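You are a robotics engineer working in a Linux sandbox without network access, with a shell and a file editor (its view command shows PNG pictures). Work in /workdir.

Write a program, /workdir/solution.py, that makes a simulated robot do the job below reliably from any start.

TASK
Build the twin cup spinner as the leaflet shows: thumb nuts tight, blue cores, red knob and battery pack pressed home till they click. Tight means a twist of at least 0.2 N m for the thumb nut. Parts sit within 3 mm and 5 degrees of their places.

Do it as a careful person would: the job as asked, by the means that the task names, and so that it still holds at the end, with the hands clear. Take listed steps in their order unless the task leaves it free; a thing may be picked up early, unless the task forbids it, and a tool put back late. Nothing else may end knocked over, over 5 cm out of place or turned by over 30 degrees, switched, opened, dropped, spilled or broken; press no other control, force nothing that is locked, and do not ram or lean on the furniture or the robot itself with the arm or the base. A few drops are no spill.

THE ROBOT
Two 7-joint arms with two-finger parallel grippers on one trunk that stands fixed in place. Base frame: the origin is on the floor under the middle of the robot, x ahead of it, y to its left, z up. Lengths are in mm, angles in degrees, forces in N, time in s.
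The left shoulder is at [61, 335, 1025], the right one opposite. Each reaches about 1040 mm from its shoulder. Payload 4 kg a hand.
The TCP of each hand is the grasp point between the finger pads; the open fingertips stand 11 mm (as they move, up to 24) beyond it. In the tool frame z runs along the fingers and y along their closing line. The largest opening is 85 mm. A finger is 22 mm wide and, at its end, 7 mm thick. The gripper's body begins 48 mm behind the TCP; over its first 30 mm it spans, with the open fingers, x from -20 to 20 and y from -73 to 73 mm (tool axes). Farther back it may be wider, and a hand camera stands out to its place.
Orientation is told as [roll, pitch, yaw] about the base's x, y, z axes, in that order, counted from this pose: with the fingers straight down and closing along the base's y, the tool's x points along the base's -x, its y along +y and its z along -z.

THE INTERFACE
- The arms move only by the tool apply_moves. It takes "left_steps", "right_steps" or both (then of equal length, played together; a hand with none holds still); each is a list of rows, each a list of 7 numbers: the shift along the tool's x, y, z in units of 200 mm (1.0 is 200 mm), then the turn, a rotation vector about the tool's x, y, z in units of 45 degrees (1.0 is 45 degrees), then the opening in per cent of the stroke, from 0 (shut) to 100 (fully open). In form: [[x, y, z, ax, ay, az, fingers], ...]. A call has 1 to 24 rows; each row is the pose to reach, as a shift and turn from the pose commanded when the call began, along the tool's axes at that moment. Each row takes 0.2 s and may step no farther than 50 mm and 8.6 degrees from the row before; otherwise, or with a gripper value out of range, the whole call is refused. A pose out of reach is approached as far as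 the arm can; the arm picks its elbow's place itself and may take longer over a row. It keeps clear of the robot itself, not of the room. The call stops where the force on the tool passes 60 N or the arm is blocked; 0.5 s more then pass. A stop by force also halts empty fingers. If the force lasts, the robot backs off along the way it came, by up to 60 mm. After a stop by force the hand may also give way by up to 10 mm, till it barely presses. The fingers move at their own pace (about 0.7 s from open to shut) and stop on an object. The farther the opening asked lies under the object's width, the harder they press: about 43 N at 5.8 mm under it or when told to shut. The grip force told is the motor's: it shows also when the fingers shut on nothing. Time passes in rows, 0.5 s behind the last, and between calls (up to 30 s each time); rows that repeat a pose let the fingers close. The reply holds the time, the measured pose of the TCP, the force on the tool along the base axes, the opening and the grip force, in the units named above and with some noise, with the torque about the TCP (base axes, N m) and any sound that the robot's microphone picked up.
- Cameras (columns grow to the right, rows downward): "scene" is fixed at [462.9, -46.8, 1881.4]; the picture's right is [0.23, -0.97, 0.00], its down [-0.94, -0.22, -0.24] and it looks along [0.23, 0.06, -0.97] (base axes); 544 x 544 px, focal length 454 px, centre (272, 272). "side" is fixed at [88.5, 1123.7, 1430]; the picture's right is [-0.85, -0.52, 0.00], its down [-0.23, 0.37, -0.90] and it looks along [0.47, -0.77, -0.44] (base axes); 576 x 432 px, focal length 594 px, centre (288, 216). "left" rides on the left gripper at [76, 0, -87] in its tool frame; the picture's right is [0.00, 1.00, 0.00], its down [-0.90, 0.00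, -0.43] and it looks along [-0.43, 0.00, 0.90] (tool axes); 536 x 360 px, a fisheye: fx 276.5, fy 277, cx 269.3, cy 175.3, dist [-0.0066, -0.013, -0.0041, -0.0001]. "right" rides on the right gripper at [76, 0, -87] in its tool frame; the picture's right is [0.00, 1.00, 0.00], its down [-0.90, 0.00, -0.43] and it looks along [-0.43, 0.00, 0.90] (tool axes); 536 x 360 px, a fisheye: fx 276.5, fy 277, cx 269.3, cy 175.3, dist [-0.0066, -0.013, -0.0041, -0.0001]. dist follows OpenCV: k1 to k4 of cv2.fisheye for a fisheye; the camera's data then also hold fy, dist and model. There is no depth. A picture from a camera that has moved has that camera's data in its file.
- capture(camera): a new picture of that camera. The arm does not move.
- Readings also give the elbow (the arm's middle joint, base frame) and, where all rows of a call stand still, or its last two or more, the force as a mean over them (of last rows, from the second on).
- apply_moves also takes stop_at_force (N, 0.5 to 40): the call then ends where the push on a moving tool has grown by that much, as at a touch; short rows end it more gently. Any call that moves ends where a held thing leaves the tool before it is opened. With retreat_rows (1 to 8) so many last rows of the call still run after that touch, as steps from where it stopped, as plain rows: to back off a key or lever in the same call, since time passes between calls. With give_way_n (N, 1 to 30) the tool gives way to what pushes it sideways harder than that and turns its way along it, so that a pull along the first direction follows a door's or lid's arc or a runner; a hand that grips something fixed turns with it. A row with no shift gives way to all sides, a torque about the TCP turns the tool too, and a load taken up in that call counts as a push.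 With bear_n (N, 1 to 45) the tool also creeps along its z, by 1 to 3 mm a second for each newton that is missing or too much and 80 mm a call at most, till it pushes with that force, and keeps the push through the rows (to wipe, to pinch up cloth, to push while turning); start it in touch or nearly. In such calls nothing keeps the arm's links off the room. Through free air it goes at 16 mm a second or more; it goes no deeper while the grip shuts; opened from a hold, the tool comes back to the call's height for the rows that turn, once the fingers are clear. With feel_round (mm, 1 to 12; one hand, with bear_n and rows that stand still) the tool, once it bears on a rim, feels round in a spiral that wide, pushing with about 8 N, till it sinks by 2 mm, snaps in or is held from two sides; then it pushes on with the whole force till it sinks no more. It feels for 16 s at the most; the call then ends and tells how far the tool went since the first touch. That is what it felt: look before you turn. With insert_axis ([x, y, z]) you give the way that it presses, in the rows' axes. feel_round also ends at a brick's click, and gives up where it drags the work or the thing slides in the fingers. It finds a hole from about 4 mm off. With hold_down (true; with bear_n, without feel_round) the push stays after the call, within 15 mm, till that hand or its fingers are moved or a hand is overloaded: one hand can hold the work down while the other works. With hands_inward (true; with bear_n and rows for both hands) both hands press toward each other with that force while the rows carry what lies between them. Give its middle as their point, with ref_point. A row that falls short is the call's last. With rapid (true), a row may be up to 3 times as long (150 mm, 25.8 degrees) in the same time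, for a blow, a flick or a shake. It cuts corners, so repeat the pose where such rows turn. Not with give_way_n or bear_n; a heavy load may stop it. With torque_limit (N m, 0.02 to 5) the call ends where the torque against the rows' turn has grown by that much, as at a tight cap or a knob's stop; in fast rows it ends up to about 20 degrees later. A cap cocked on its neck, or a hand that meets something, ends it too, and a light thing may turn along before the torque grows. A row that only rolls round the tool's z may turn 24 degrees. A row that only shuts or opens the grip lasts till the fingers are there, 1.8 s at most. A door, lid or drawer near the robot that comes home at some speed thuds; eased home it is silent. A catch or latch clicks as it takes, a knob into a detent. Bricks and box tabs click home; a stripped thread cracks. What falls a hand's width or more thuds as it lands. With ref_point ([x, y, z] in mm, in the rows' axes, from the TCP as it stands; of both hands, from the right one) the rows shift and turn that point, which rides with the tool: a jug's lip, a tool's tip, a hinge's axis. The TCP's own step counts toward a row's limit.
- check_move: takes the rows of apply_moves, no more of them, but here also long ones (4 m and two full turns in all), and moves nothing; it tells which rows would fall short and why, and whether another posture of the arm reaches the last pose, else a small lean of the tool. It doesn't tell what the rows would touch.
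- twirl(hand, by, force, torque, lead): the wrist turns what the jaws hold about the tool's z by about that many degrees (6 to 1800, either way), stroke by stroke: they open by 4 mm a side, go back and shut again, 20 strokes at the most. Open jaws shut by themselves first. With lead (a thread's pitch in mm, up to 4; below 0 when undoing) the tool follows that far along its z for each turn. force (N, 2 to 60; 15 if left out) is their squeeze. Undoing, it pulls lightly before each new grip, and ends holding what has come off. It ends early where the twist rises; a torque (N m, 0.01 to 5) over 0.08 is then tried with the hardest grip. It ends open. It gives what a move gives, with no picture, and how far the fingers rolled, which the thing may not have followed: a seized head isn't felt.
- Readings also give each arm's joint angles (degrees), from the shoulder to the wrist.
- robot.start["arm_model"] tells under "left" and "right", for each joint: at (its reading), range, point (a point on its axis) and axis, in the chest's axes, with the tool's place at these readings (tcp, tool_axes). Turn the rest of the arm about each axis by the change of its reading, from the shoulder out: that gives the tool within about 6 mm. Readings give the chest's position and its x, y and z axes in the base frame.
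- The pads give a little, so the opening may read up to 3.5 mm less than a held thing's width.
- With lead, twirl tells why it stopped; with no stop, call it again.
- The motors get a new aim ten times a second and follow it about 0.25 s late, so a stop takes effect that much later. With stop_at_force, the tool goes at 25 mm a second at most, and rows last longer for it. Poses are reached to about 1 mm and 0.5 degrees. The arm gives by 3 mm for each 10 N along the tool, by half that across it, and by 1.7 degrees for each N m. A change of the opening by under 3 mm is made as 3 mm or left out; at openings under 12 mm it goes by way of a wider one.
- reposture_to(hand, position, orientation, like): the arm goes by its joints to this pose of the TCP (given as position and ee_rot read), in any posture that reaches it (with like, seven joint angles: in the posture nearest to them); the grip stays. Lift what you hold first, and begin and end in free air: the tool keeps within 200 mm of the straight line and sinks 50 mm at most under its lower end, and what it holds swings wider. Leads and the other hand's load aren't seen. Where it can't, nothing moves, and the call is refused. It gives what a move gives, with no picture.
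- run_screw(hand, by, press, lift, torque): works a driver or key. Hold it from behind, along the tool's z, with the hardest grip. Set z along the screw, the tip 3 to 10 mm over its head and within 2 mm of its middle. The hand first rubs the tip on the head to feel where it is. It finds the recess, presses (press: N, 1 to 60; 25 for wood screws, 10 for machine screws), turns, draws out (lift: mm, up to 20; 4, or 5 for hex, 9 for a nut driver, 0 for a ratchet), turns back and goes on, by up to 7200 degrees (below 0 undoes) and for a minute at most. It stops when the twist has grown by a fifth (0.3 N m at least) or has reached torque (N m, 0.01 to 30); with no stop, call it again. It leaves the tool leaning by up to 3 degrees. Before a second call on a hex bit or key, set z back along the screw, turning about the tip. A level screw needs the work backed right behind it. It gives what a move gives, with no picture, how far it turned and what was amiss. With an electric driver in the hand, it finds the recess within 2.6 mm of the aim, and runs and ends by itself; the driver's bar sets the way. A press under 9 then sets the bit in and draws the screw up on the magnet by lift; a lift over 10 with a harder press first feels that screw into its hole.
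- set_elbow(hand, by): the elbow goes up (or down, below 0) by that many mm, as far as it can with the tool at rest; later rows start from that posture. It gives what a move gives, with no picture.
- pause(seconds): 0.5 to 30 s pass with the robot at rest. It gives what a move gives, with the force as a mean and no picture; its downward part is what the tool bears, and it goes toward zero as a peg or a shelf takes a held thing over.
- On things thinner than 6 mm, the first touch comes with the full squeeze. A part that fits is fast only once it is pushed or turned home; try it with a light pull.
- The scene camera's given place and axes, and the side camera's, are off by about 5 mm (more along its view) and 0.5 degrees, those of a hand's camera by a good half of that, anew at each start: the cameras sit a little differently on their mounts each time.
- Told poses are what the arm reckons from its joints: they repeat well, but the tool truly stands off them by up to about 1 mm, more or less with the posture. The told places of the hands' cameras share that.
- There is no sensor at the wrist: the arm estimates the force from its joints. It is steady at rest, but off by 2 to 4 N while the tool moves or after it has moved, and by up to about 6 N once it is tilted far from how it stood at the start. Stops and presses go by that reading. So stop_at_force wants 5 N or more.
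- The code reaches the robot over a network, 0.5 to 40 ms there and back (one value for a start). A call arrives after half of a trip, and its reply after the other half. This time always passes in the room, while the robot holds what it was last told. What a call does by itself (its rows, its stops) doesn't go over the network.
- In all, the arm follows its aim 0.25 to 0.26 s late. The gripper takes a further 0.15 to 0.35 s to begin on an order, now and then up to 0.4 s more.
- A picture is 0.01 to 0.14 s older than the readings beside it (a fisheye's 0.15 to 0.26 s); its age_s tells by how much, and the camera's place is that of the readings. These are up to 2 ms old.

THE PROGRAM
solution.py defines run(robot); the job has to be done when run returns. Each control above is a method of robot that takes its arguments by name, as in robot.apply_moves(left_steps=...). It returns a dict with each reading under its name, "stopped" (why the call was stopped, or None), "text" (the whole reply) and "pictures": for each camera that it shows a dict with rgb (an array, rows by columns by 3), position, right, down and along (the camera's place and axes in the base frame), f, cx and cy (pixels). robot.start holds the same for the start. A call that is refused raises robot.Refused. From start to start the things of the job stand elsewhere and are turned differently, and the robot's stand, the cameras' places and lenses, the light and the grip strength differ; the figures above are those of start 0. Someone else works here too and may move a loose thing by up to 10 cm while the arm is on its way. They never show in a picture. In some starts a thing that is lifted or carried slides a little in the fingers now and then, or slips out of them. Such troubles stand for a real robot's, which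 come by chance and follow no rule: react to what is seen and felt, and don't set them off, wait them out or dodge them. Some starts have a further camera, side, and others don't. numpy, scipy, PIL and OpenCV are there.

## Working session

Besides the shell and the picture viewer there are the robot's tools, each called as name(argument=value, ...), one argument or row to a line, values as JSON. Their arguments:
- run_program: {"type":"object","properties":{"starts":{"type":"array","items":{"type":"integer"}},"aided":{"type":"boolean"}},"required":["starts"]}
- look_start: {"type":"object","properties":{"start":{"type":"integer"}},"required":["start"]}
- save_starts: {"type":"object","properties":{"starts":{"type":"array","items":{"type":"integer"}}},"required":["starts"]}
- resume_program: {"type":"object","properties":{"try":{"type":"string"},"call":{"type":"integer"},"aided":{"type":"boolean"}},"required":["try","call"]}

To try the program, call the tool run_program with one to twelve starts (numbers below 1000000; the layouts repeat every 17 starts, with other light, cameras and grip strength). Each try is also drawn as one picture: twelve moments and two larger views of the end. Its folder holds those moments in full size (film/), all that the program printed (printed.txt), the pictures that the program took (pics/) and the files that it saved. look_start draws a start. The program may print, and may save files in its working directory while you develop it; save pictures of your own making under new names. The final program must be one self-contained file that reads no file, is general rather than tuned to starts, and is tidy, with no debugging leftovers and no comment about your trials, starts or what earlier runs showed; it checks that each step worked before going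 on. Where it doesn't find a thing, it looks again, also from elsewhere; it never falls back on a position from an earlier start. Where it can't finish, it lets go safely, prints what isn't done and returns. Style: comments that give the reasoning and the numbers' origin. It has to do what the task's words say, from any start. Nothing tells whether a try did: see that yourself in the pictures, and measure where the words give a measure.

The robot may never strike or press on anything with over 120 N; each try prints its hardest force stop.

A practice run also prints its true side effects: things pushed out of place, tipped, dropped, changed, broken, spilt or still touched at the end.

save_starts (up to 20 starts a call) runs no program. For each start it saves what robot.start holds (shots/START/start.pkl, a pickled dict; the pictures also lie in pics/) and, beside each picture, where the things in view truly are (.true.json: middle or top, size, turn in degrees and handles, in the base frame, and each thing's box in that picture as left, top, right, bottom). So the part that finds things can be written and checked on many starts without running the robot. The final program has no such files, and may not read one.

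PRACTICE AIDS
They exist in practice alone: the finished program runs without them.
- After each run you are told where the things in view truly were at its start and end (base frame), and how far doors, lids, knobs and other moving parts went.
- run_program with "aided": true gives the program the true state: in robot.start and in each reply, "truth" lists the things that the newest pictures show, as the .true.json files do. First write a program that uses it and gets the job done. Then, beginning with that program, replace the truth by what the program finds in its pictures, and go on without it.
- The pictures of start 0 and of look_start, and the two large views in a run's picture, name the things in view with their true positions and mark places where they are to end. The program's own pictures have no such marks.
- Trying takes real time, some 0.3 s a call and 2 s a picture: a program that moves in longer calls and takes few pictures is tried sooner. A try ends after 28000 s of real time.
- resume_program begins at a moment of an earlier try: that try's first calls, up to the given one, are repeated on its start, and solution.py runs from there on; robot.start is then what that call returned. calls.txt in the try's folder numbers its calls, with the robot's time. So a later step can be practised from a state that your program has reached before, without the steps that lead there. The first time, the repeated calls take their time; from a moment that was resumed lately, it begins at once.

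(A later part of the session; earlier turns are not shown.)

```bash
cd /workdir && cat src/a_geometry.py src/b_shapes.py src/c_vision.py
```

```text
import contextlib
import functools
import itertools

import cv2
import numpy as np
from numpy.linalg import inv as inverse
from scipy.spatial import cKDTree
from scipy.spatial.transform import Rotation

X, Y, Z = np.eye(3)


class Trouble(Exception):
    """A step did not go as it should."""


# ---------------------------------------------------------------- geometry
# Millimetres and degrees throughout; a pose is a 4 x 4 matrix.

def turn(vector):
    return Rotation.from_rotvec(np.asarray(vector, float), degrees=True).as_matrix()


def turn_vector(matrix):
    return Rotation.from_matrix(matrix[:3, :3]).as_rotvec(degrees=True)


def pose(place=(0, 0, 0), axes=None, yaw=0.0):
    out = np.eye(4)
    out[:3, :3] = turn(Z * yaw) if axes is None else axes
    out[:3, 3] = place
    return out


def carry(frame, points):
    return np.asarray(points, float) @ frame[:3, :3].T + frame[:3, 3]


def shifted(frame, by):
    return pose(frame[:3, 3] + by, frame[:3, :3])


def unit(vectors):
    vectors = np.asarray(vectors, float)
    return vectors / np.maximum(np.linalg.norm(vectors, axis=-1, keepdims=True), 1e-9)


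def length(vector):
    return float(np.linalg.norm(vector))


def bearing(vector):
    return float(np.degrees(np.arctan2(vector[1], vector[0])))


def angle_between(a, b):
    return float(np.degrees(np.arccos(np.clip(unit(a) @ unit(b), -1, 1))))


def wrapped(angle):
    return (angle + 180.0) % 360.0 - 180.0


def spread(low, high, step):
    return np.linspace(low, high, int(np.ceil((high - low) / step - 1e-6)) + 1)


class Shape:
    """A rigid thing in its own axes: boxes and rods that fill it, and the edges that a picture shows.

    An edge sample is a point, its tangent, a radius and an outward direction. With a radius the
    sample lies on the axis of a round surface, whose outline depends on the viewpoint.
    """

    def __init__(self, step=3.0):
        self.step = step
        self.boxes, self.rods = [], []
        self.edges = np.zeros((0, 10))
        self.tint = None  # a mix of a picture's channels; if set, only the border of that colour is fitted

    def _add(self, points, tangents, radius=0.0, outward=(0, 0, 0)):
        rows = np.zeros((len(points), 10))
        rows[:, :3], rows[:, 3:6], rows[:, 6], rows[:, 7:] = points, tangents, radius, outward
        self.edges = np.vstack([self.edges, rows])

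    def line(self, start, end, radius=0.0, outward=(0, 0, 0)):
        start, end = np.array(start, float), np.array(end, float)
        count = max(1, int(length(end - start) / self.step + 0.37))
        share = (np.arange(count)[:, None] + 0.5) / count
        self._add(start + (end - start) * share, unit(end - start), radius, outward)

    def ring(self, axis, centre, radius):
        count = max(12, int(2 * np.pi * radius / self.step))
        angle = np.arange(count)[:, None] * 2 * np.pi / count
        a, b = np.eye(3)[(axis + 1) % 3], np.eye(3)[(axis + 2) % 3]
        self._add(np.add(centre, radius * (np.cos(angle) * a + np.sin(angle) * b)),
                  np.cos(angle) * b - np.sin(angle) * a)

    def prism(self, corners, depth):
        """The edges of a flat outline drawn out along the vector depth."""
        corners = np.array(corners, float)
        for a, b in zip(corners, np.roll(corners, 1, axis=0)):
            self.line(a, b)
            self.line(a + depth, b + depth)
            self.line(a, a + depth)

    def box(self, low, high, edges=True, rounding=0.0):
        low, high = np.minimum(low, high), np.maximum(low, high)
        centre, half = (low + high) / 2, (high - low) / 2
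        self.boxes.append((centre, half, rounding))
        for axis, a, b in itertools.product(range(3), (-1, 1), (-1, 1)) if edges else ():
            corner = np.roll([0, a, b], axis)
            middle = centre + corner * (half - rounding)
            along = np.eye(3)[axis] * (half[axis] - rounding)
            self.line(middle - along, middle + along, rounding, unit(corner))

    def rod(self, axis, start, span, radius, edges=True, rims=(0, 1)):
        start = np.array(start, float)
        along = np.eye(3)[axis] * span
        self.rods.append((axis, start + along / 2, radius, abs(span) / 2))
        if edges:
            self.line(start, start + along, radius)
            for end in rims:
                self.ring(axis, start + along * end, radius)

    def fence(self, centre, inner, wall, height, edges=True):
        """Four walls that stand on centre round an opening with the half sides inner."""
        centre = np.array(centre, float)
        outer = np.add(inner, wall)
        for side in (-1, 1):
            self.box(centre + [side * inner[0], -outer[1], 0], centre + [side * outer[0], outer[1], height], False)
            self.box(centre + [-outer[0], side * inner[1], 0], centre + [outer[0], side * outer[1], height], False)
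        for a, b in (inner, outer) if edges else ():
            self.prism(centre + [[a, b, 0], [-a, b, 0], [-a, -b, 0], [a, -b, 0]], Z * height)

    def corners(self):
        """The outermost points of all the solids."""
        signs = np.array(list(itertools.product((-1, 1), repeat=3)))
        out = [c + h * signs for c, h, _ in self.boxes]
        angle = np.arange(16) * np.pi / 8
        for axis, c, r, h in self.rods:
            rim = [np.stack([np.full(16, end), r * np.cos(angle), r * np.sin(angle)], 1) for end in (-h, h)]
            out.append(c + np.roll(np.vstack(rim), axis, axis=1))
        return np.vstack(out)

    def skin(self):
        """Points all over the surface, closer together on small solids."""
        points = []
        for c, h, _ in self.boxes:
            step = np.clip(np.sort(h)[1] / 2, 4, 14)
            grid = np.stack(np.meshgrid(*[spread(-e, e, step) for e in h]), -1).reshape(-1, 3)
            points.append(c + grid[(np.abs(grid) > h - 1e-6).any(axis=1)])
        for axis, c, r, h in self.rods:
            step = np.clip(r / 2, 4, 14)
            along, angle = np.meshgrid(spread(-h, h, step), spread(0, 2 * np.pi, min(step / r, 0.8)))
            grid = np.stack([along, r * np.cos(angle), r * np.sin(angle)], -1).reshape(-1, 3)
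            points.append(c + np.roll(np.vstack([grid, [[h, 0, 0], [-h, 0, 0]]]), axis, axis=1))
        return np.vstack(points)

    def distance(self, points):
        """Signed distance of each point from the shape."""
        best = np.full(len(points), np.inf)
        beyond = [np.abs(points - c) - h for c, h, _ in self.boxes]
        for axis, c, r, h in self.rods:
            q = np.roll(points - c, -axis, axis=1)
            beyond.append(np.stack([np.abs(q[:, 0]) - h, np.hypot(q[:, 1], q[:, 2]) - r], 1))
        for q in beyond:
            outside = np.maximum(q, 0)
            best = np.minimum(best, np.sqrt((outside * outside).sum(1)) + np.minimum(q.max(1), 0))
        return best

    def hides(self, eye, points, grow):
        """Which points the shape, grown by that much, covers from the eye (one for all, or one for each)."""
        ray = np.ascontiguousarray((points - eye).T, np.float32)
        ray[np.abs(ray) < 1e-6] = 1e-6
        eye = np.ascontiguousarray(np.atleast_2d(eye).T, np.float32)
        hidden = np.zeros(len(points), bool)
        for c, h, rounding in self.boxes:
            middle = (np.float32(c[:, None]) - eye) / ray
            half = np.float32(np.maximum(h + grow - 0.3 * rounding, 0.1)[:, None]) / np.abs(ray)
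            hidden |= np.maximum((middle - half).max(0), 0) < np.minimum((middle + half).min(0), 1)
        for axis, c, r, h in self.rods:
            o, i, j = np.float32(c[:, None]) - eye, (axis + 1) % 3, (axis + 2) % 3
            level, depth = o[axis] / ray[axis], float(h + grow) / np.abs(ray[axis])
            square = ray[i] ** 2 + ray[j] ** 2
            middle = (ray[i] * o[i] + ray[j] * o[j]) / square
            miss = (ray[i] * o[j] - ray[j] * o[i]) ** 2 / square
            half = np.sqrt(np.maximum(float(r + grow) ** 2 - miss, 0) / square)
            hidden |= (np.maximum(np.maximum(level - depth, middle - half), 0)
                       < np.minimum(np.minimum(level + depth, middle + half), 1))
        return hidden


class Body:
    """A shape at a pose in the robot's base frame."""

    def __init__(self, kind, shape, frame):
        self.kind, self.shape, self.frame = kind, shape, np.array(frame, float)
        self.views = []  # the pictures in which it was found
        self.low, self.high = shape.corners.min(0), shape.corners.max(0)
        self.middle, self.radius = (self.low + self.high) / 2, length(self.high - self.low) / 2

    @property
    def place(self):
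        return self.frame[:3, 3]

    @property
    def centre(self):
        return carry(self.frame, self.middle)

    @property
    def corners(self):
        return carry(self.frame, self.shape.corners)

    @property
    def skin(self):
        return carry(self.frame, self.shape.skin)

    def at(self, frame):
        return Body(self.kind, self.shape, frame)

    def gap(self, points, most=30.0):
        """The least distance to the points, told exactly up to most."""
        local = carry(inverse(self.frame), points)
        local = local[((local > self.low - most) & (local < self.high + most)).all(1)]
        return min(most, self.shape.distance(local).min()) if len(local) else most


# ---------------------------------------------------------------- the parts
# Sizes are as measured in hand-camera pictures. Every part has the axes that the base has once the part is
# fitted: x runs from the pans to the motor, z up, and the base's origin is the middle of the plate's top.

TABLE_TOP, TRAY_THICKNESS, PLATE_THICKNESS = 740.0, 8.0, 16.3
BLOCK_X, STUD_Y, STUD_TOP = (-35.0, 45.0), 76.0, 84.3
ARBOR_X, ARBOR_Y, ARBOR_Z = -22.8, 45.0, 51.9
PAN_X, MOTOR_X, BATTERY_XY, GUARD_X = -103.9, 116.0, (126.0, -66.9), 75.4
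BLOCK_TOP, BAR_TOP, MOTOR_TOP, SOCKET_TOP = 60.3, 68.2, 73.8, 11.0


def mirrored(half, x):
    """A profile in the plane at x, made of one half (y, z) and its mirror image."""
    return [(x, y, z) for y, z in half] + [(x, -y, z) for y, z in half[::-1]]


def make_shapes():
    s = {kind: Shape(step) for kind, step in dict(
        plate=6, base=4, pan=2, block=4, arbor=3, bar=4, nut=1.7, gear=2.2, core=2.5, battery=2, motor=2.2,
        knob=1.7, guard=4, tray=8).items()}
    s["plate"].box([-158.9, -98.9, -PLATE_THICKNESS], [158.9, 98.9, 0], False)
    corners = np.array([[1, 1, 0], [-1, 1, 0], [-1, -1, 0], [1, -1, 0]]) * [158.9, 98.9, 0]
    for a, b in zip(corners, np.roll(corners, 1, axis=0)):
        s["plate"].line(a, b)
    s["base"].fence([MOTOR_X, 0, 0], (21.65, 21.65), 3.85, SOCKET_TOP)
    s["base"].fence([*BATTERY_XY, 0], (16.6, 24.6), 3.0, SOCKET_TOP)
    # A pan's thin rim shows two edges a millimetre apart, so it is fitted by the border of its magenta.
    s["pan"].tint = np.array([0, 1.5, -1])
    for half in ([49.6, 21, 0], [43.8, 26.8, 0], [47.5, 24.7, 0]):
        s["pan"].box(np.negative(half), half + 3 * Z, False)
    for z, x, radius in ((0, 43, 6.6), (17.9, 42.2, 7.7)):
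        angles = np.radians([quarter + step for quarter in range(0, 360, 90) for step in (0, 30, 60, 90)])
        rim = np.repeat([[x, 20.2, z], [-x, 20.2, z], [-x, -20.2, z], [x, -20.2, z]], 4, 0)
        rim[:, :2] += radius * np.stack([np.cos(angles), np.sin(angles)], 1)
        for a, b in zip(rim, np.roll(rim, 1, axis=0)):
            s["pan"].line(a, b)
    s["block"].box([-6.9, -87.8, 0], [6.9, 87.8, 43.8], False)
    s["block"].box([-6.9, -36.35, 0], [6.9, 36.35, BLOCK_TOP], False)
    s["block"].prism(mirrored([(87.8, 0), (87.8, BLOCK_TOP), (53.65, BLOCK_TOP), (53.65, 43.8), (36.35, 43.8),
                               (36.35, BLOCK_TOP)], -6.9), X * 13.8)
    s["bar"].box([-6.95, -87.85, 0], [6.95, 87.85, 7.7])
    s["guard"].box([-12.9, -95.8, 86.2], [12.9, 95.8, 89.4], False)
    s["guard"].box([-6.7, -19.6, 89.4], [6.7, 19.6, 105])
    s["guard"].prism(mirrored([(80, 86.2), (80, 0), (95.8, 0), (95.8, 89.4)], -12.9), X * 25.8)
    for side in (-1, 1):
        for x in BLOCK_X:
            s["base"].rod(2, [x, side * STUD_Y, 0], STUD_TOP - 1.7, 2.85, rims=(1,))
        s["base"].rod(2, [GUARD_X, side * 88, 0], 16, 2.85, rims=(1,))
        s["base"].fence([PAN_X, side * ARBOR_Y, 0], (50.45, 28.55), 3.5, 2.8)
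        s["pan"].box([-44.5, side * 26, 3], [44.5, side * 27.9, 18], False)
        s["pan"].box([side * 48, -22.5, 3], [side * 49.9, 22.5, 18], False)
        for end in (-1, 1):
            s["pan"].rod(2, [end * 45.8, side * 23.8, 3], 15, 2.5, False)
        s["block"].box([-6.9, side * 53.65, 0], [6.9, side * 87.8, BLOCK_TOP], False)
        s["block"].ring(2, [0, side * STUD_Y, BLOCK_TOP], 3.5)
        s["bar"].ring(2, [0, side * STUD_Y, 7.7], 3.4)
        s["guard"].box([-12.9, side * 80, 0], [12.9, side * 95.8, 89.4], False)
    s["arbor"].rod(0, [-110.2, 0, 0], 220.4, 7.9, rims=(1,))
    s["arbor"].rod(0, [-112.8, 0, 0], 3, 6.2, False)
    s["arbor"].ring(0, [-112.8, 0, 0], 6.2)
    for x, thickness in ((-1.4, 3.8), (57, 3.8), (83, 2)):
        s["arbor"].rod(0, [x - thickness / 2, 0, 0], thickness, 11.75)
    s["nut"].rod(2, [0, 0, 0], 4, 6.5, rims=(0,))
    s["nut"].rod(2, [0, 0, 4], 9.9, 12.8)
    s["gear"].rod(0, [0, 0, 0], 9.9, 31.4)
    s["gear"].rod(0, [9.9, 0, 0], 14.1, 12.95)
    for end in (0, 1):
        s["nut"].ring(2, [0, 0, 13.9 * end], 3.0)
        s["gear"].ring(0, [24 * end, 0, 0], 8.05)
    s["core"].rod(0, [-54.3, 0, 0], 52.2, 27.95)
    for x, radius in ((0, 26), (-59.9, 23.4)):
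        s["core"].rod(0, [x, 0, 0], 6 if x else -3, radius, False)
        s["core"].ring(0, [x, 0, 0], radius)
    s["core"].ring(0, [0, 0, 0], 9.7)
    s["battery"].box([-15.9, -23.8, 0], [15.9, 23.8, 39.6], rounding=1.5)
    for x in (-15.9, 15.9):
        s["battery"].line([x, -20, 30.8], [x, 20, 30.8])
    s["motor"].box([-20.8, -20.8, 0], [20.8, 20.8, MOTOR_TOP], rounding=2.6)
    s["motor"].rod(2, [0, 0, MOTOR_TOP], 11.4, 2.85, rims=(1,))
    s["motor"].rod(0, [-43.4, 0, ARBOR_Z], 22.6, 2.85, rims=())
    s["motor"].rod(0, [-53.2, 0, ARBOR_Z], 9.8, 16.4)
    s["knob"].rod(2, [0, 0, 0], 8, 12.7, rims=(0,))
    s["knob"].rod(2, [0, 0, 8], 7.3, 11.9, rims=(1,))
    s["knob"].ring(2, [0, 0, 0], 3.0)
    s["tray"].box([-165, -130, -TRAY_THICKNESS], [165, 130, 0])
    return s


def blocks(*corners):
    """A shape of plain boxes, each given by two opposite corners."""
    shape = Shape()
    for low, high in corners:
        shape.box(low, high, False)
    return shape


SHAPES = make_shapes()
# The trays' cradles, in the axes of the part that each holds.
CRADLES = {
    "core": blocks(([-18, -31, -43.4], [-10, 31, -16]), ([-50, -31, -43.4], [-42, 31, -16])),
    "gear": blocks(([-4, -34, -47.6], [14, 34, -16])),
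    "arbor": blocks(([26, -13, -23.3], [34, 13, -1]), ([-89, -13, -23.3], [-81, 13, -1])),
    "bar": blocks(([-19, -54, -10], [19, -46, 0]), ([-19, 46, -10], [19, 54, 0])),
< truncated lines 335-359 >
...ip - 51], knuckle, 4)[1:]:
            s.box([-14, side * 20, z - 8], [14, side * (y + 7), z + 10], False)
    s.box([-30, -38, -150], [30, 38, -62], False)
    if whole:
        s.box([30, -17, -128], [102, 17, -78], False)
        s.box([30, -48, -165], [82, 48, -130], False)
        s.box([-57, -24, -114], [-30, 24, -68], False)
        s.rod(2, [0, 0, -355], 270, 47, False)
    return s


def pad_edges(opening):
    """The edges of the finger pads that the hand's own camera sees."""
    s, tip, half = Shape(0.8), tip_reach(opening), opening / 2 + 0.15
    s.box([0, 0, -61], [1, 1, -60], False)
    for side in (-1, 1):
        s.line([-11, side * half, tip - 6], [-11, side * half, tip - 33])
        s.line([-6, side * half, tip], [6, side * half, tip])
        s.line([8.4, side * (half + 1.5), tip], [8.4, side * (half + 6), tip])
        s.line([11, side * (half + 6.5), tip - 4], [11, side * (half + 6.5), tip - 10])
        s.line([11, side * (half + 1.5), tip - 37.5], [11, side * (half + 6), tip - 37.5])
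    return s


# ---------------------------------------------------------------- pictures and edge fitting

# Colour classes by the logarithms of red over green and blue over green, and by brightness. Each camera's cast is
# taken out first, so that the table top reads TABLE_TINT. The limits run midway between the parts' measured hues.
TABLE_TINT = np.array([0.09, -0.16])
COLOURS = {
    "blue": lambda r, b, light: (r < -0.15) & (b > 0.22),
    "teal": lambda r, b, light: (r < -0.22) & (b < 0.12),
    "purple": lambda r, b, light: (b > 0.24) & (r > -0.12) & (b > r + 0.02),
    "pink": lambda r, b, light: (r > 0.16) & (b > 0.3 * r - 0.1) & (b < 0.8 * r) & (b > 0),
    "red": lambda r, b, light: (r > 0.42) & (b < 0.08 * r) & (b > -0.55 * r),
    "orange": lambda r, b, light: (r > 0.42) & (b < -0.7 * r) & (b > -1.9 * r) & (light > 70),
    "gold": lambda r, b, light: (r > -0.07) & (b < -0.22 - 1.65 * r) & (light > 30) | (light > 215) & (b < -4 * r - 0.1),
    "black": lambda r, b, light: (light < 88) & (np.abs(r) < 0.17) & (np.abs(b) < 0.17),
    "white": lambda r, b, light: (light > 105) & (np.abs(r) < 0.12) & (np.abs(b - r * 0.3) < 0.105) | (light > 246),
    "grey": lambda r, b, light: (np.abs(r) < 0.12) & (np.abs(b - r * 0.3) < 0.105),
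    "wood": lambda r, b, light: (r > 0.17) & (r < 0.45) & (b < -0.22) & (b > -0.22 - 1.65 * r),
    "table": lambda r, b, light: (light > 70) & (np.abs(r - 0.08) < 0.08) & (np.abs(b + 0.17) < 0.07),
}


# A hand camera's nominal pose in the tool's axes, from the robot's description. Views are reckoned from the tool's
# reading: the place told with a picture is off it by up to 1 mm in the base frame, which no mount could account for.
CAMERA = pose([76.3, 0, -86.7], turn(-25.5 * Y) @ turn(90 * Z))


class View:
    """One picture of a hand's camera, the camera's pose and lens, and the hand, which blocks part of it."""

    def __init__(self, picture, mount, hand, cast):
        self.told = hand.frame @ CAMERA
        self.frame = self.told @ mount
        self.hand, self.cast = hand, cast
        self.focal = np.array([picture["f"], picture["fy"]])
        self.middle = np.array([picture["cx"], picture["cy"]]) - 0.5
        self.bend = picture["dist"]
        self.rgb = cv2.GaussianBlur(np.asarray(picture["rgb"], np.float32), (0, 0), 0.5)
        self.size = np.array(self.rgb.shape[1::-1])
        red, green, blue = np.moveaxis(self.rgb, 2, 0)
        # Shadows change brightness and hardly hue, so hue counts for more in an edge's strength.
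        self.channels = np.stack([(red + green + blue) / 3, red - green, (red + green) / 2 - blue], -1)

    @property
    def place(self):
        return self.frame[:3, 3]

    def hues(self):
        smooth = cv2.GaussianBlur(self.rgb, (0, 0), 0.7) + 6
        return np.log(smooth[..., ::2] / smooth[..., 1:2])

    def coloured(self, *names):
        red, blue = np.moveaxis(self.hues() - self.cast, 2, 0)
        return np.any([COLOURS[name](red, blue, self.channels[..., 0]) for name in names], axis=0)

    def table_hues(self):
        """The hues at an even grid over the table. Its top lies midway between the white plate and the wood."""
        grid = np.stack(np.meshgrid(spread(520, 940, 8), spread(-540, 540, 8), [TABLE_TOP]), -1).reshape(-1, 3)
        pixels = self.project(grid)
        column, row = np.rint(pixels[self.inside(pixels) & (unit(grid - self.place)[:, 2] < -0.5)]).astype(int).T
        hues = self.hues()[row, column][self.channels[row, column, 0] > 90]
        return hues[np.abs(hues - np.median(hues, axis=0)).max(1) < 0.3] if len(hues) else hues

    def _bent(self, angle):
        return 1 + sum(k * angle ** (2 * n + 2) for n, k in enumerate(self.bend))

    def project(self, points):
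        local = (np.asarray(points, float) - self.place) @ self.frame[:3, :3]
        radius = np.maximum(np.hypot(local[..., 0], local[..., 1]), 1e-9)
        angle = np.minimum(np.arctan2(radius, local[..., 2]), 1.5)
        return self.middle + self.focal * local[..., :2] * (angle * self._bent(angle) / radius)[..., None]

    def rays(self, pixels):
        flat = (np.asarray(pixels, float) - self.middle) / self.focal
        angle = radius = np.maximum(np.linalg.norm(flat, axis=-1, keepdims=True), 1e-9)
        for _ in range(6):
            angle = radius / self._bent(angle)
        flat = flat * np.tan(np.minimum(angle, 1.5)) / radius
        return unit(np.concatenate([flat, np.ones_like(flat[..., :1])], -1)) @ self.frame[:3, :3].T

    def on_level(self, pixels, height):
        rays = self.rays(pixels)
        return self.place + rays * (height - self.place[2]) / np.minimum(rays[..., 2:], -0.05)

    def inside(self, pixels, border=5):
        # The fisheye's picture ends in a black ring, about 1.03 focal lengths from its middle.
        return (((pixels > border) & (pixels < self.size - border)).all(-1)
                & (np.linalg.norm((pixels - self.middle) / self.focal, axis=-1) < 1.0))

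    def read(self, image, pixels):
        pixels = np.asarray(pixels, np.float32)
        return cv2.remap(image, pixels[..., 0], pixels[..., 1], cv2.INTER_LINEAR, borderMode=cv2.BORDER_REPLICATE)

    def slope(self, points, normals):
        """Pixels along each normal for each mm that its point moves."""
        here = self.project(points)
        return np.stack([((self.project(points + 0.05 * e) - here) * normals).sum(1) / 0.05 for e in (X, Y, Z)], 1)

    def covered(self, points, bodies, grow=0.3):
        hidden = np.zeros(len(points), bool)
        rays = unit(points - self.place)
        for body in bodies:
            toward = body.centre - self.place
            near = np.linalg.norm(np.cross(rays, toward), axis=1) < body.radius + 2
            if near.any():
                back = inverse(body.frame)
                hidden[near] |= body.shape.hides(carry(back, self.place), carry(back, points[near]), grow)
        return hidden


class Outline:
    """The edge samples of a body that a view shows, with the strength of the picture's edges across each."""

    PITCH = 0.5

    def __init__(self, view, body, others, reach):
        self.view, self.body = view, body
        eye = carry(inverse(body.frame), view.place)
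        edges = body.shape.edges
        sharp, curved = edges[edges[:, 6] == 0], edges[edges[:, 6] > 0]
        points, tangents = [sharp[:, :3]], [sharp[:, 3:6]]
        toward = eye - curved[:, :3]
        toward -= curved[:, 3:6] * (toward * curved[:, 3:6]).sum(1, keepdims=True)
        lean = np.minimum(curved[:, 6:7] / np.maximum(np.linalg.norm(toward, axis=1, keepdims=True), 1e-6), 1)
        for side in (-1, 1):
            out = side * unit(np.cross(curved[:, 3:6], toward)) * np.sqrt(1 - lean ** 2) + unit(toward) * lean
            keep = (lean[:, 0] < 0.5) & (~curved[:, 7:].any(1) | ((out * curved[:, 7:]).sum(1) > 0.69))
            points.append((curved[:, :3] + out * curved[:, 6:7])[keep])
            tangents.append(curved[keep, 3:6])
        points, tangents = np.vstack(points), np.vstack(tangents)
        keep = ~body.shape.hides(eye, points, -0.25)
        world = carry(body.frame, points)
        pixels = view.project(world)
        along = view.project(carry(body.frame, points + tangents * 0.2)) - pixels
        keep &= view.inside(pixels) & (np.abs((unit(points - eye) * tangents).sum(1)) < 0.97)
        blockers = [b for b in others if b is not body]
        keep[keep] = ~view.covered(world[keep] + unit(view.place - world[keep]) * 2.5, blockers)
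        if body.kind != "fingers":
            keep[keep] = ~view.covered(world[keep], [view.hand], 1.0)
        keep[keep] = ~self._crowded(body.shape, eye, points[keep], tangents[keep], view.focal[0])
        self.points, self.pixels, along = points[keep], pixels[keep], unit(along[keep])
        self.normals = along[:, ::-1] * [1, -1]
        self.offsets = np.arange(-reach - 1, reach + 1.01, self.PITCH)
        self.strength = np.zeros((len(self.points), len(self.offsets)))
        if len(self.points):
            steps = np.arange(-reach - 1.5, reach + 1.51, self.PITCH)[None, :, None] * self.normals[:, None]
            profile = sum(view.read(view.channels, self.pixels[:, None] + steps + k * along[:, None])
                          for k in (-1, 0, 1)) / 3
            light = 25 + profile[..., 0].mean(1, keepdims=True)
            if body.shape.tint is not None:
                profile = profile @ body.shape.tint[:, None]
            self.strength = np.linalg.norm(profile[:, 2:] - profile[:, :-2], axis=2) / light

    @staticmethod
    def _crowded(shape, eye, points, tangents, focal):
        """Creases within 4 pixels of the body's border: the border's stronger edge would be taken for them."""
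        rays = unit(points - eye)
        across = unit(np.cross(tangents, rays)) * np.linalg.norm(points - eye, axis=1, keepdims=True) / focal
        tests = np.vstack([points + 25 * rays + k * across for k in (-0.5, 0.5, -4, 4)])
        within = shape.hides(eye, tests, 0.0).reshape(4, -1)
        return within[:2].all(0) & (~within[2:].all(0) | (shape.tint is not None))

    def world(self):
        return carry(self.body.frame, self.points)

    def rate(self, frame):
        """Pixels across each edge for a shift (mm) and turn (degrees) of the body in that frame's axes."""
        world = self.world()
        slope = self.view.slope(world, self.normals)
        spin = np.cross(world - frame[:3, 3], slope) * np.pi / 180
        return np.hstack([slope @ frame[:3, :3], spin @ frame[:3, :3]])

    def match(self, reach):
        """Picks each sample's nearest strong edge: its offset in pixels and a weight from 0 to 1."""
        s = self.strength
        peak = np.zeros_like(s, bool)
        peak[:, 1:-1] = (s[:, 1:-1] >= s[:, :-2]) & (s[:, 1:-1] > s[:, 2:])
        worth = peak * s / (s + 0.15) * np.exp(-0.5 * (self.offsets / (0.8 * reach)) ** 2)
        rows, best = np.arange(len(s)), np.clip(worth.argmax(1), 1, s.shape[1] - 2)
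        before, top, after = s[rows, best - 1], s[rows, best], s[rows, best + 1]
        fine = np.clip(0.5 * (before - after) / np.minimum(before - 2 * top + after, -1e-9), -1, 1)
        return self.offsets[best] + fine * self.PITCH, peak[rows, best] * top ** 2 / (top ** 2 + 0.04 ** 2)

    def hits(self):
        """For each sample, from 0 to 1, how well it lies on an edge of the picture."""
        offset, weight = self.match(1.5)
        return weight * np.exp(-0.5 * offset ** 2)


def twisted(frame, about, twist):
    """The frame after a shift and turn that are given in the axes of the frame about."""
    return about @ pose(twist[:3], turn(twist[3:])) @ inverse(about) @ frame


class Freedom:
    """Lets bodies or views move together: each in the axes of a frame, by about sigma (3 x mm, 3 x degrees)."""

    def __init__(self, sigma, things, frames):
        self.sigma = np.maximum(np.array(sigma, float), 1e-4)
        self.members = list(zip(things, [np.array(frame) for frame in frames]))
        self.total = np.zeros(6)
        self.doubt = self.sigma

    def apply(self, twist):
        self.total = self.total + twist
        for thing, frame in self.members:
            thing.frame = twisted(thing.frame, frame, twist)

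    def rate(self, outline):
        out = np.zeros((len(outline.points), 6))
        for thing, frame in self.members:
            if thing is outline.body or thing is outline.view:
                out += outline.rate(frame) * (1 if thing is outline.body else -1)
        return out


def search(pairs, freedom, spans, others):
    """Tries a grid of twists, spans wide to each side, and applies the one that meets most edges."""
    outlines = [o for o in (Outline(view, body, others, 22) for view, body in pairs) if len(o.points)]
    if not outlines:
        return
    rate = np.vstack([freedom.rate(o) for o in outlines])
    strength = np.vstack([o.strength for o in outlines])
    strength = cv2.GaussianBlur(np.float32(strength / (strength + 0.12)), (7, 1), 1.2)
    strength[:, [0, -1]] = np.median(strength)
    # The grid's steps move the outline by about 1.3 pixels each.
    speed = np.sqrt((rate ** 2).mean(0))
    steps = [np.linspace(-s, s, 2 * min(int(s * v / 0.9) + (s > 0), 14) + 1) for s, v in zip(spans, speed)]
    grid = np.stack(np.meshgrid(*steps), -1).reshape(-1, 6)
    stride = 1 + len(grid) * len(rate) // 2000000
    rate, strength = rate[::stride], strength[::stride]
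    cell = np.clip(np.rint(grid @ rate.T / Outline.PITCH).astype(int) + strength.shape[1] // 2, 0,
                   strength.shape[1] - 1)
    score = strength[np.arange(len(rate)), cell].mean(1)
    score -= 0.004 * ((grid / np.maximum(spans, 1e-6)) ** 2).sum(1)
    freedom.apply(grid[score.argmax()])


def fit(pairs, freedoms, others, reaches=(3, 2, 1.5)):
    """Moves the freedoms till the bodies' edges lie on those of the pictures (robust Gauss-Newton)."""
    prior = np.concatenate([f.sigma for f in freedoms]) ** -2.0
    for reach in reaches:
        outlines = [o for o in (Outline(view, body, others, reach) for view, body in pairs) if len(o.points)]
        if not outlines:
            return
        rate = np.vstack([np.hstack([f.rate(o) for f in freedoms]) for o in outlines])
        offset, weight = np.hstack([o.match(reach) for o in outlines])
        total, step = np.concatenate([f.total for f in freedoms]), np.zeros(len(prior))
        for scale in (0.6, 0.45, 0.3, 0.3, 0.3):
            # Neighbouring samples err together, so each counts as if it were good to a pixel only.
            share = weight / (1 + ((offset - rate @ step) / (scale * reach)) ** 2) ** 2
            normal = rate.T @ (rate * share[:, None]) + np.diag(prior)
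            step = np.linalg.solve(normal, rate.T @ (share * offset) - prior * total)
        doubts = np.sqrt(np.diag(np.linalg.inv(normal)))
        for n, freedom in enumerate(freedoms):
            freedom.apply(step[6 * n:6 * n + 6])
            freedom.doubt = doubts[6 * n:6 * n + 6]
```

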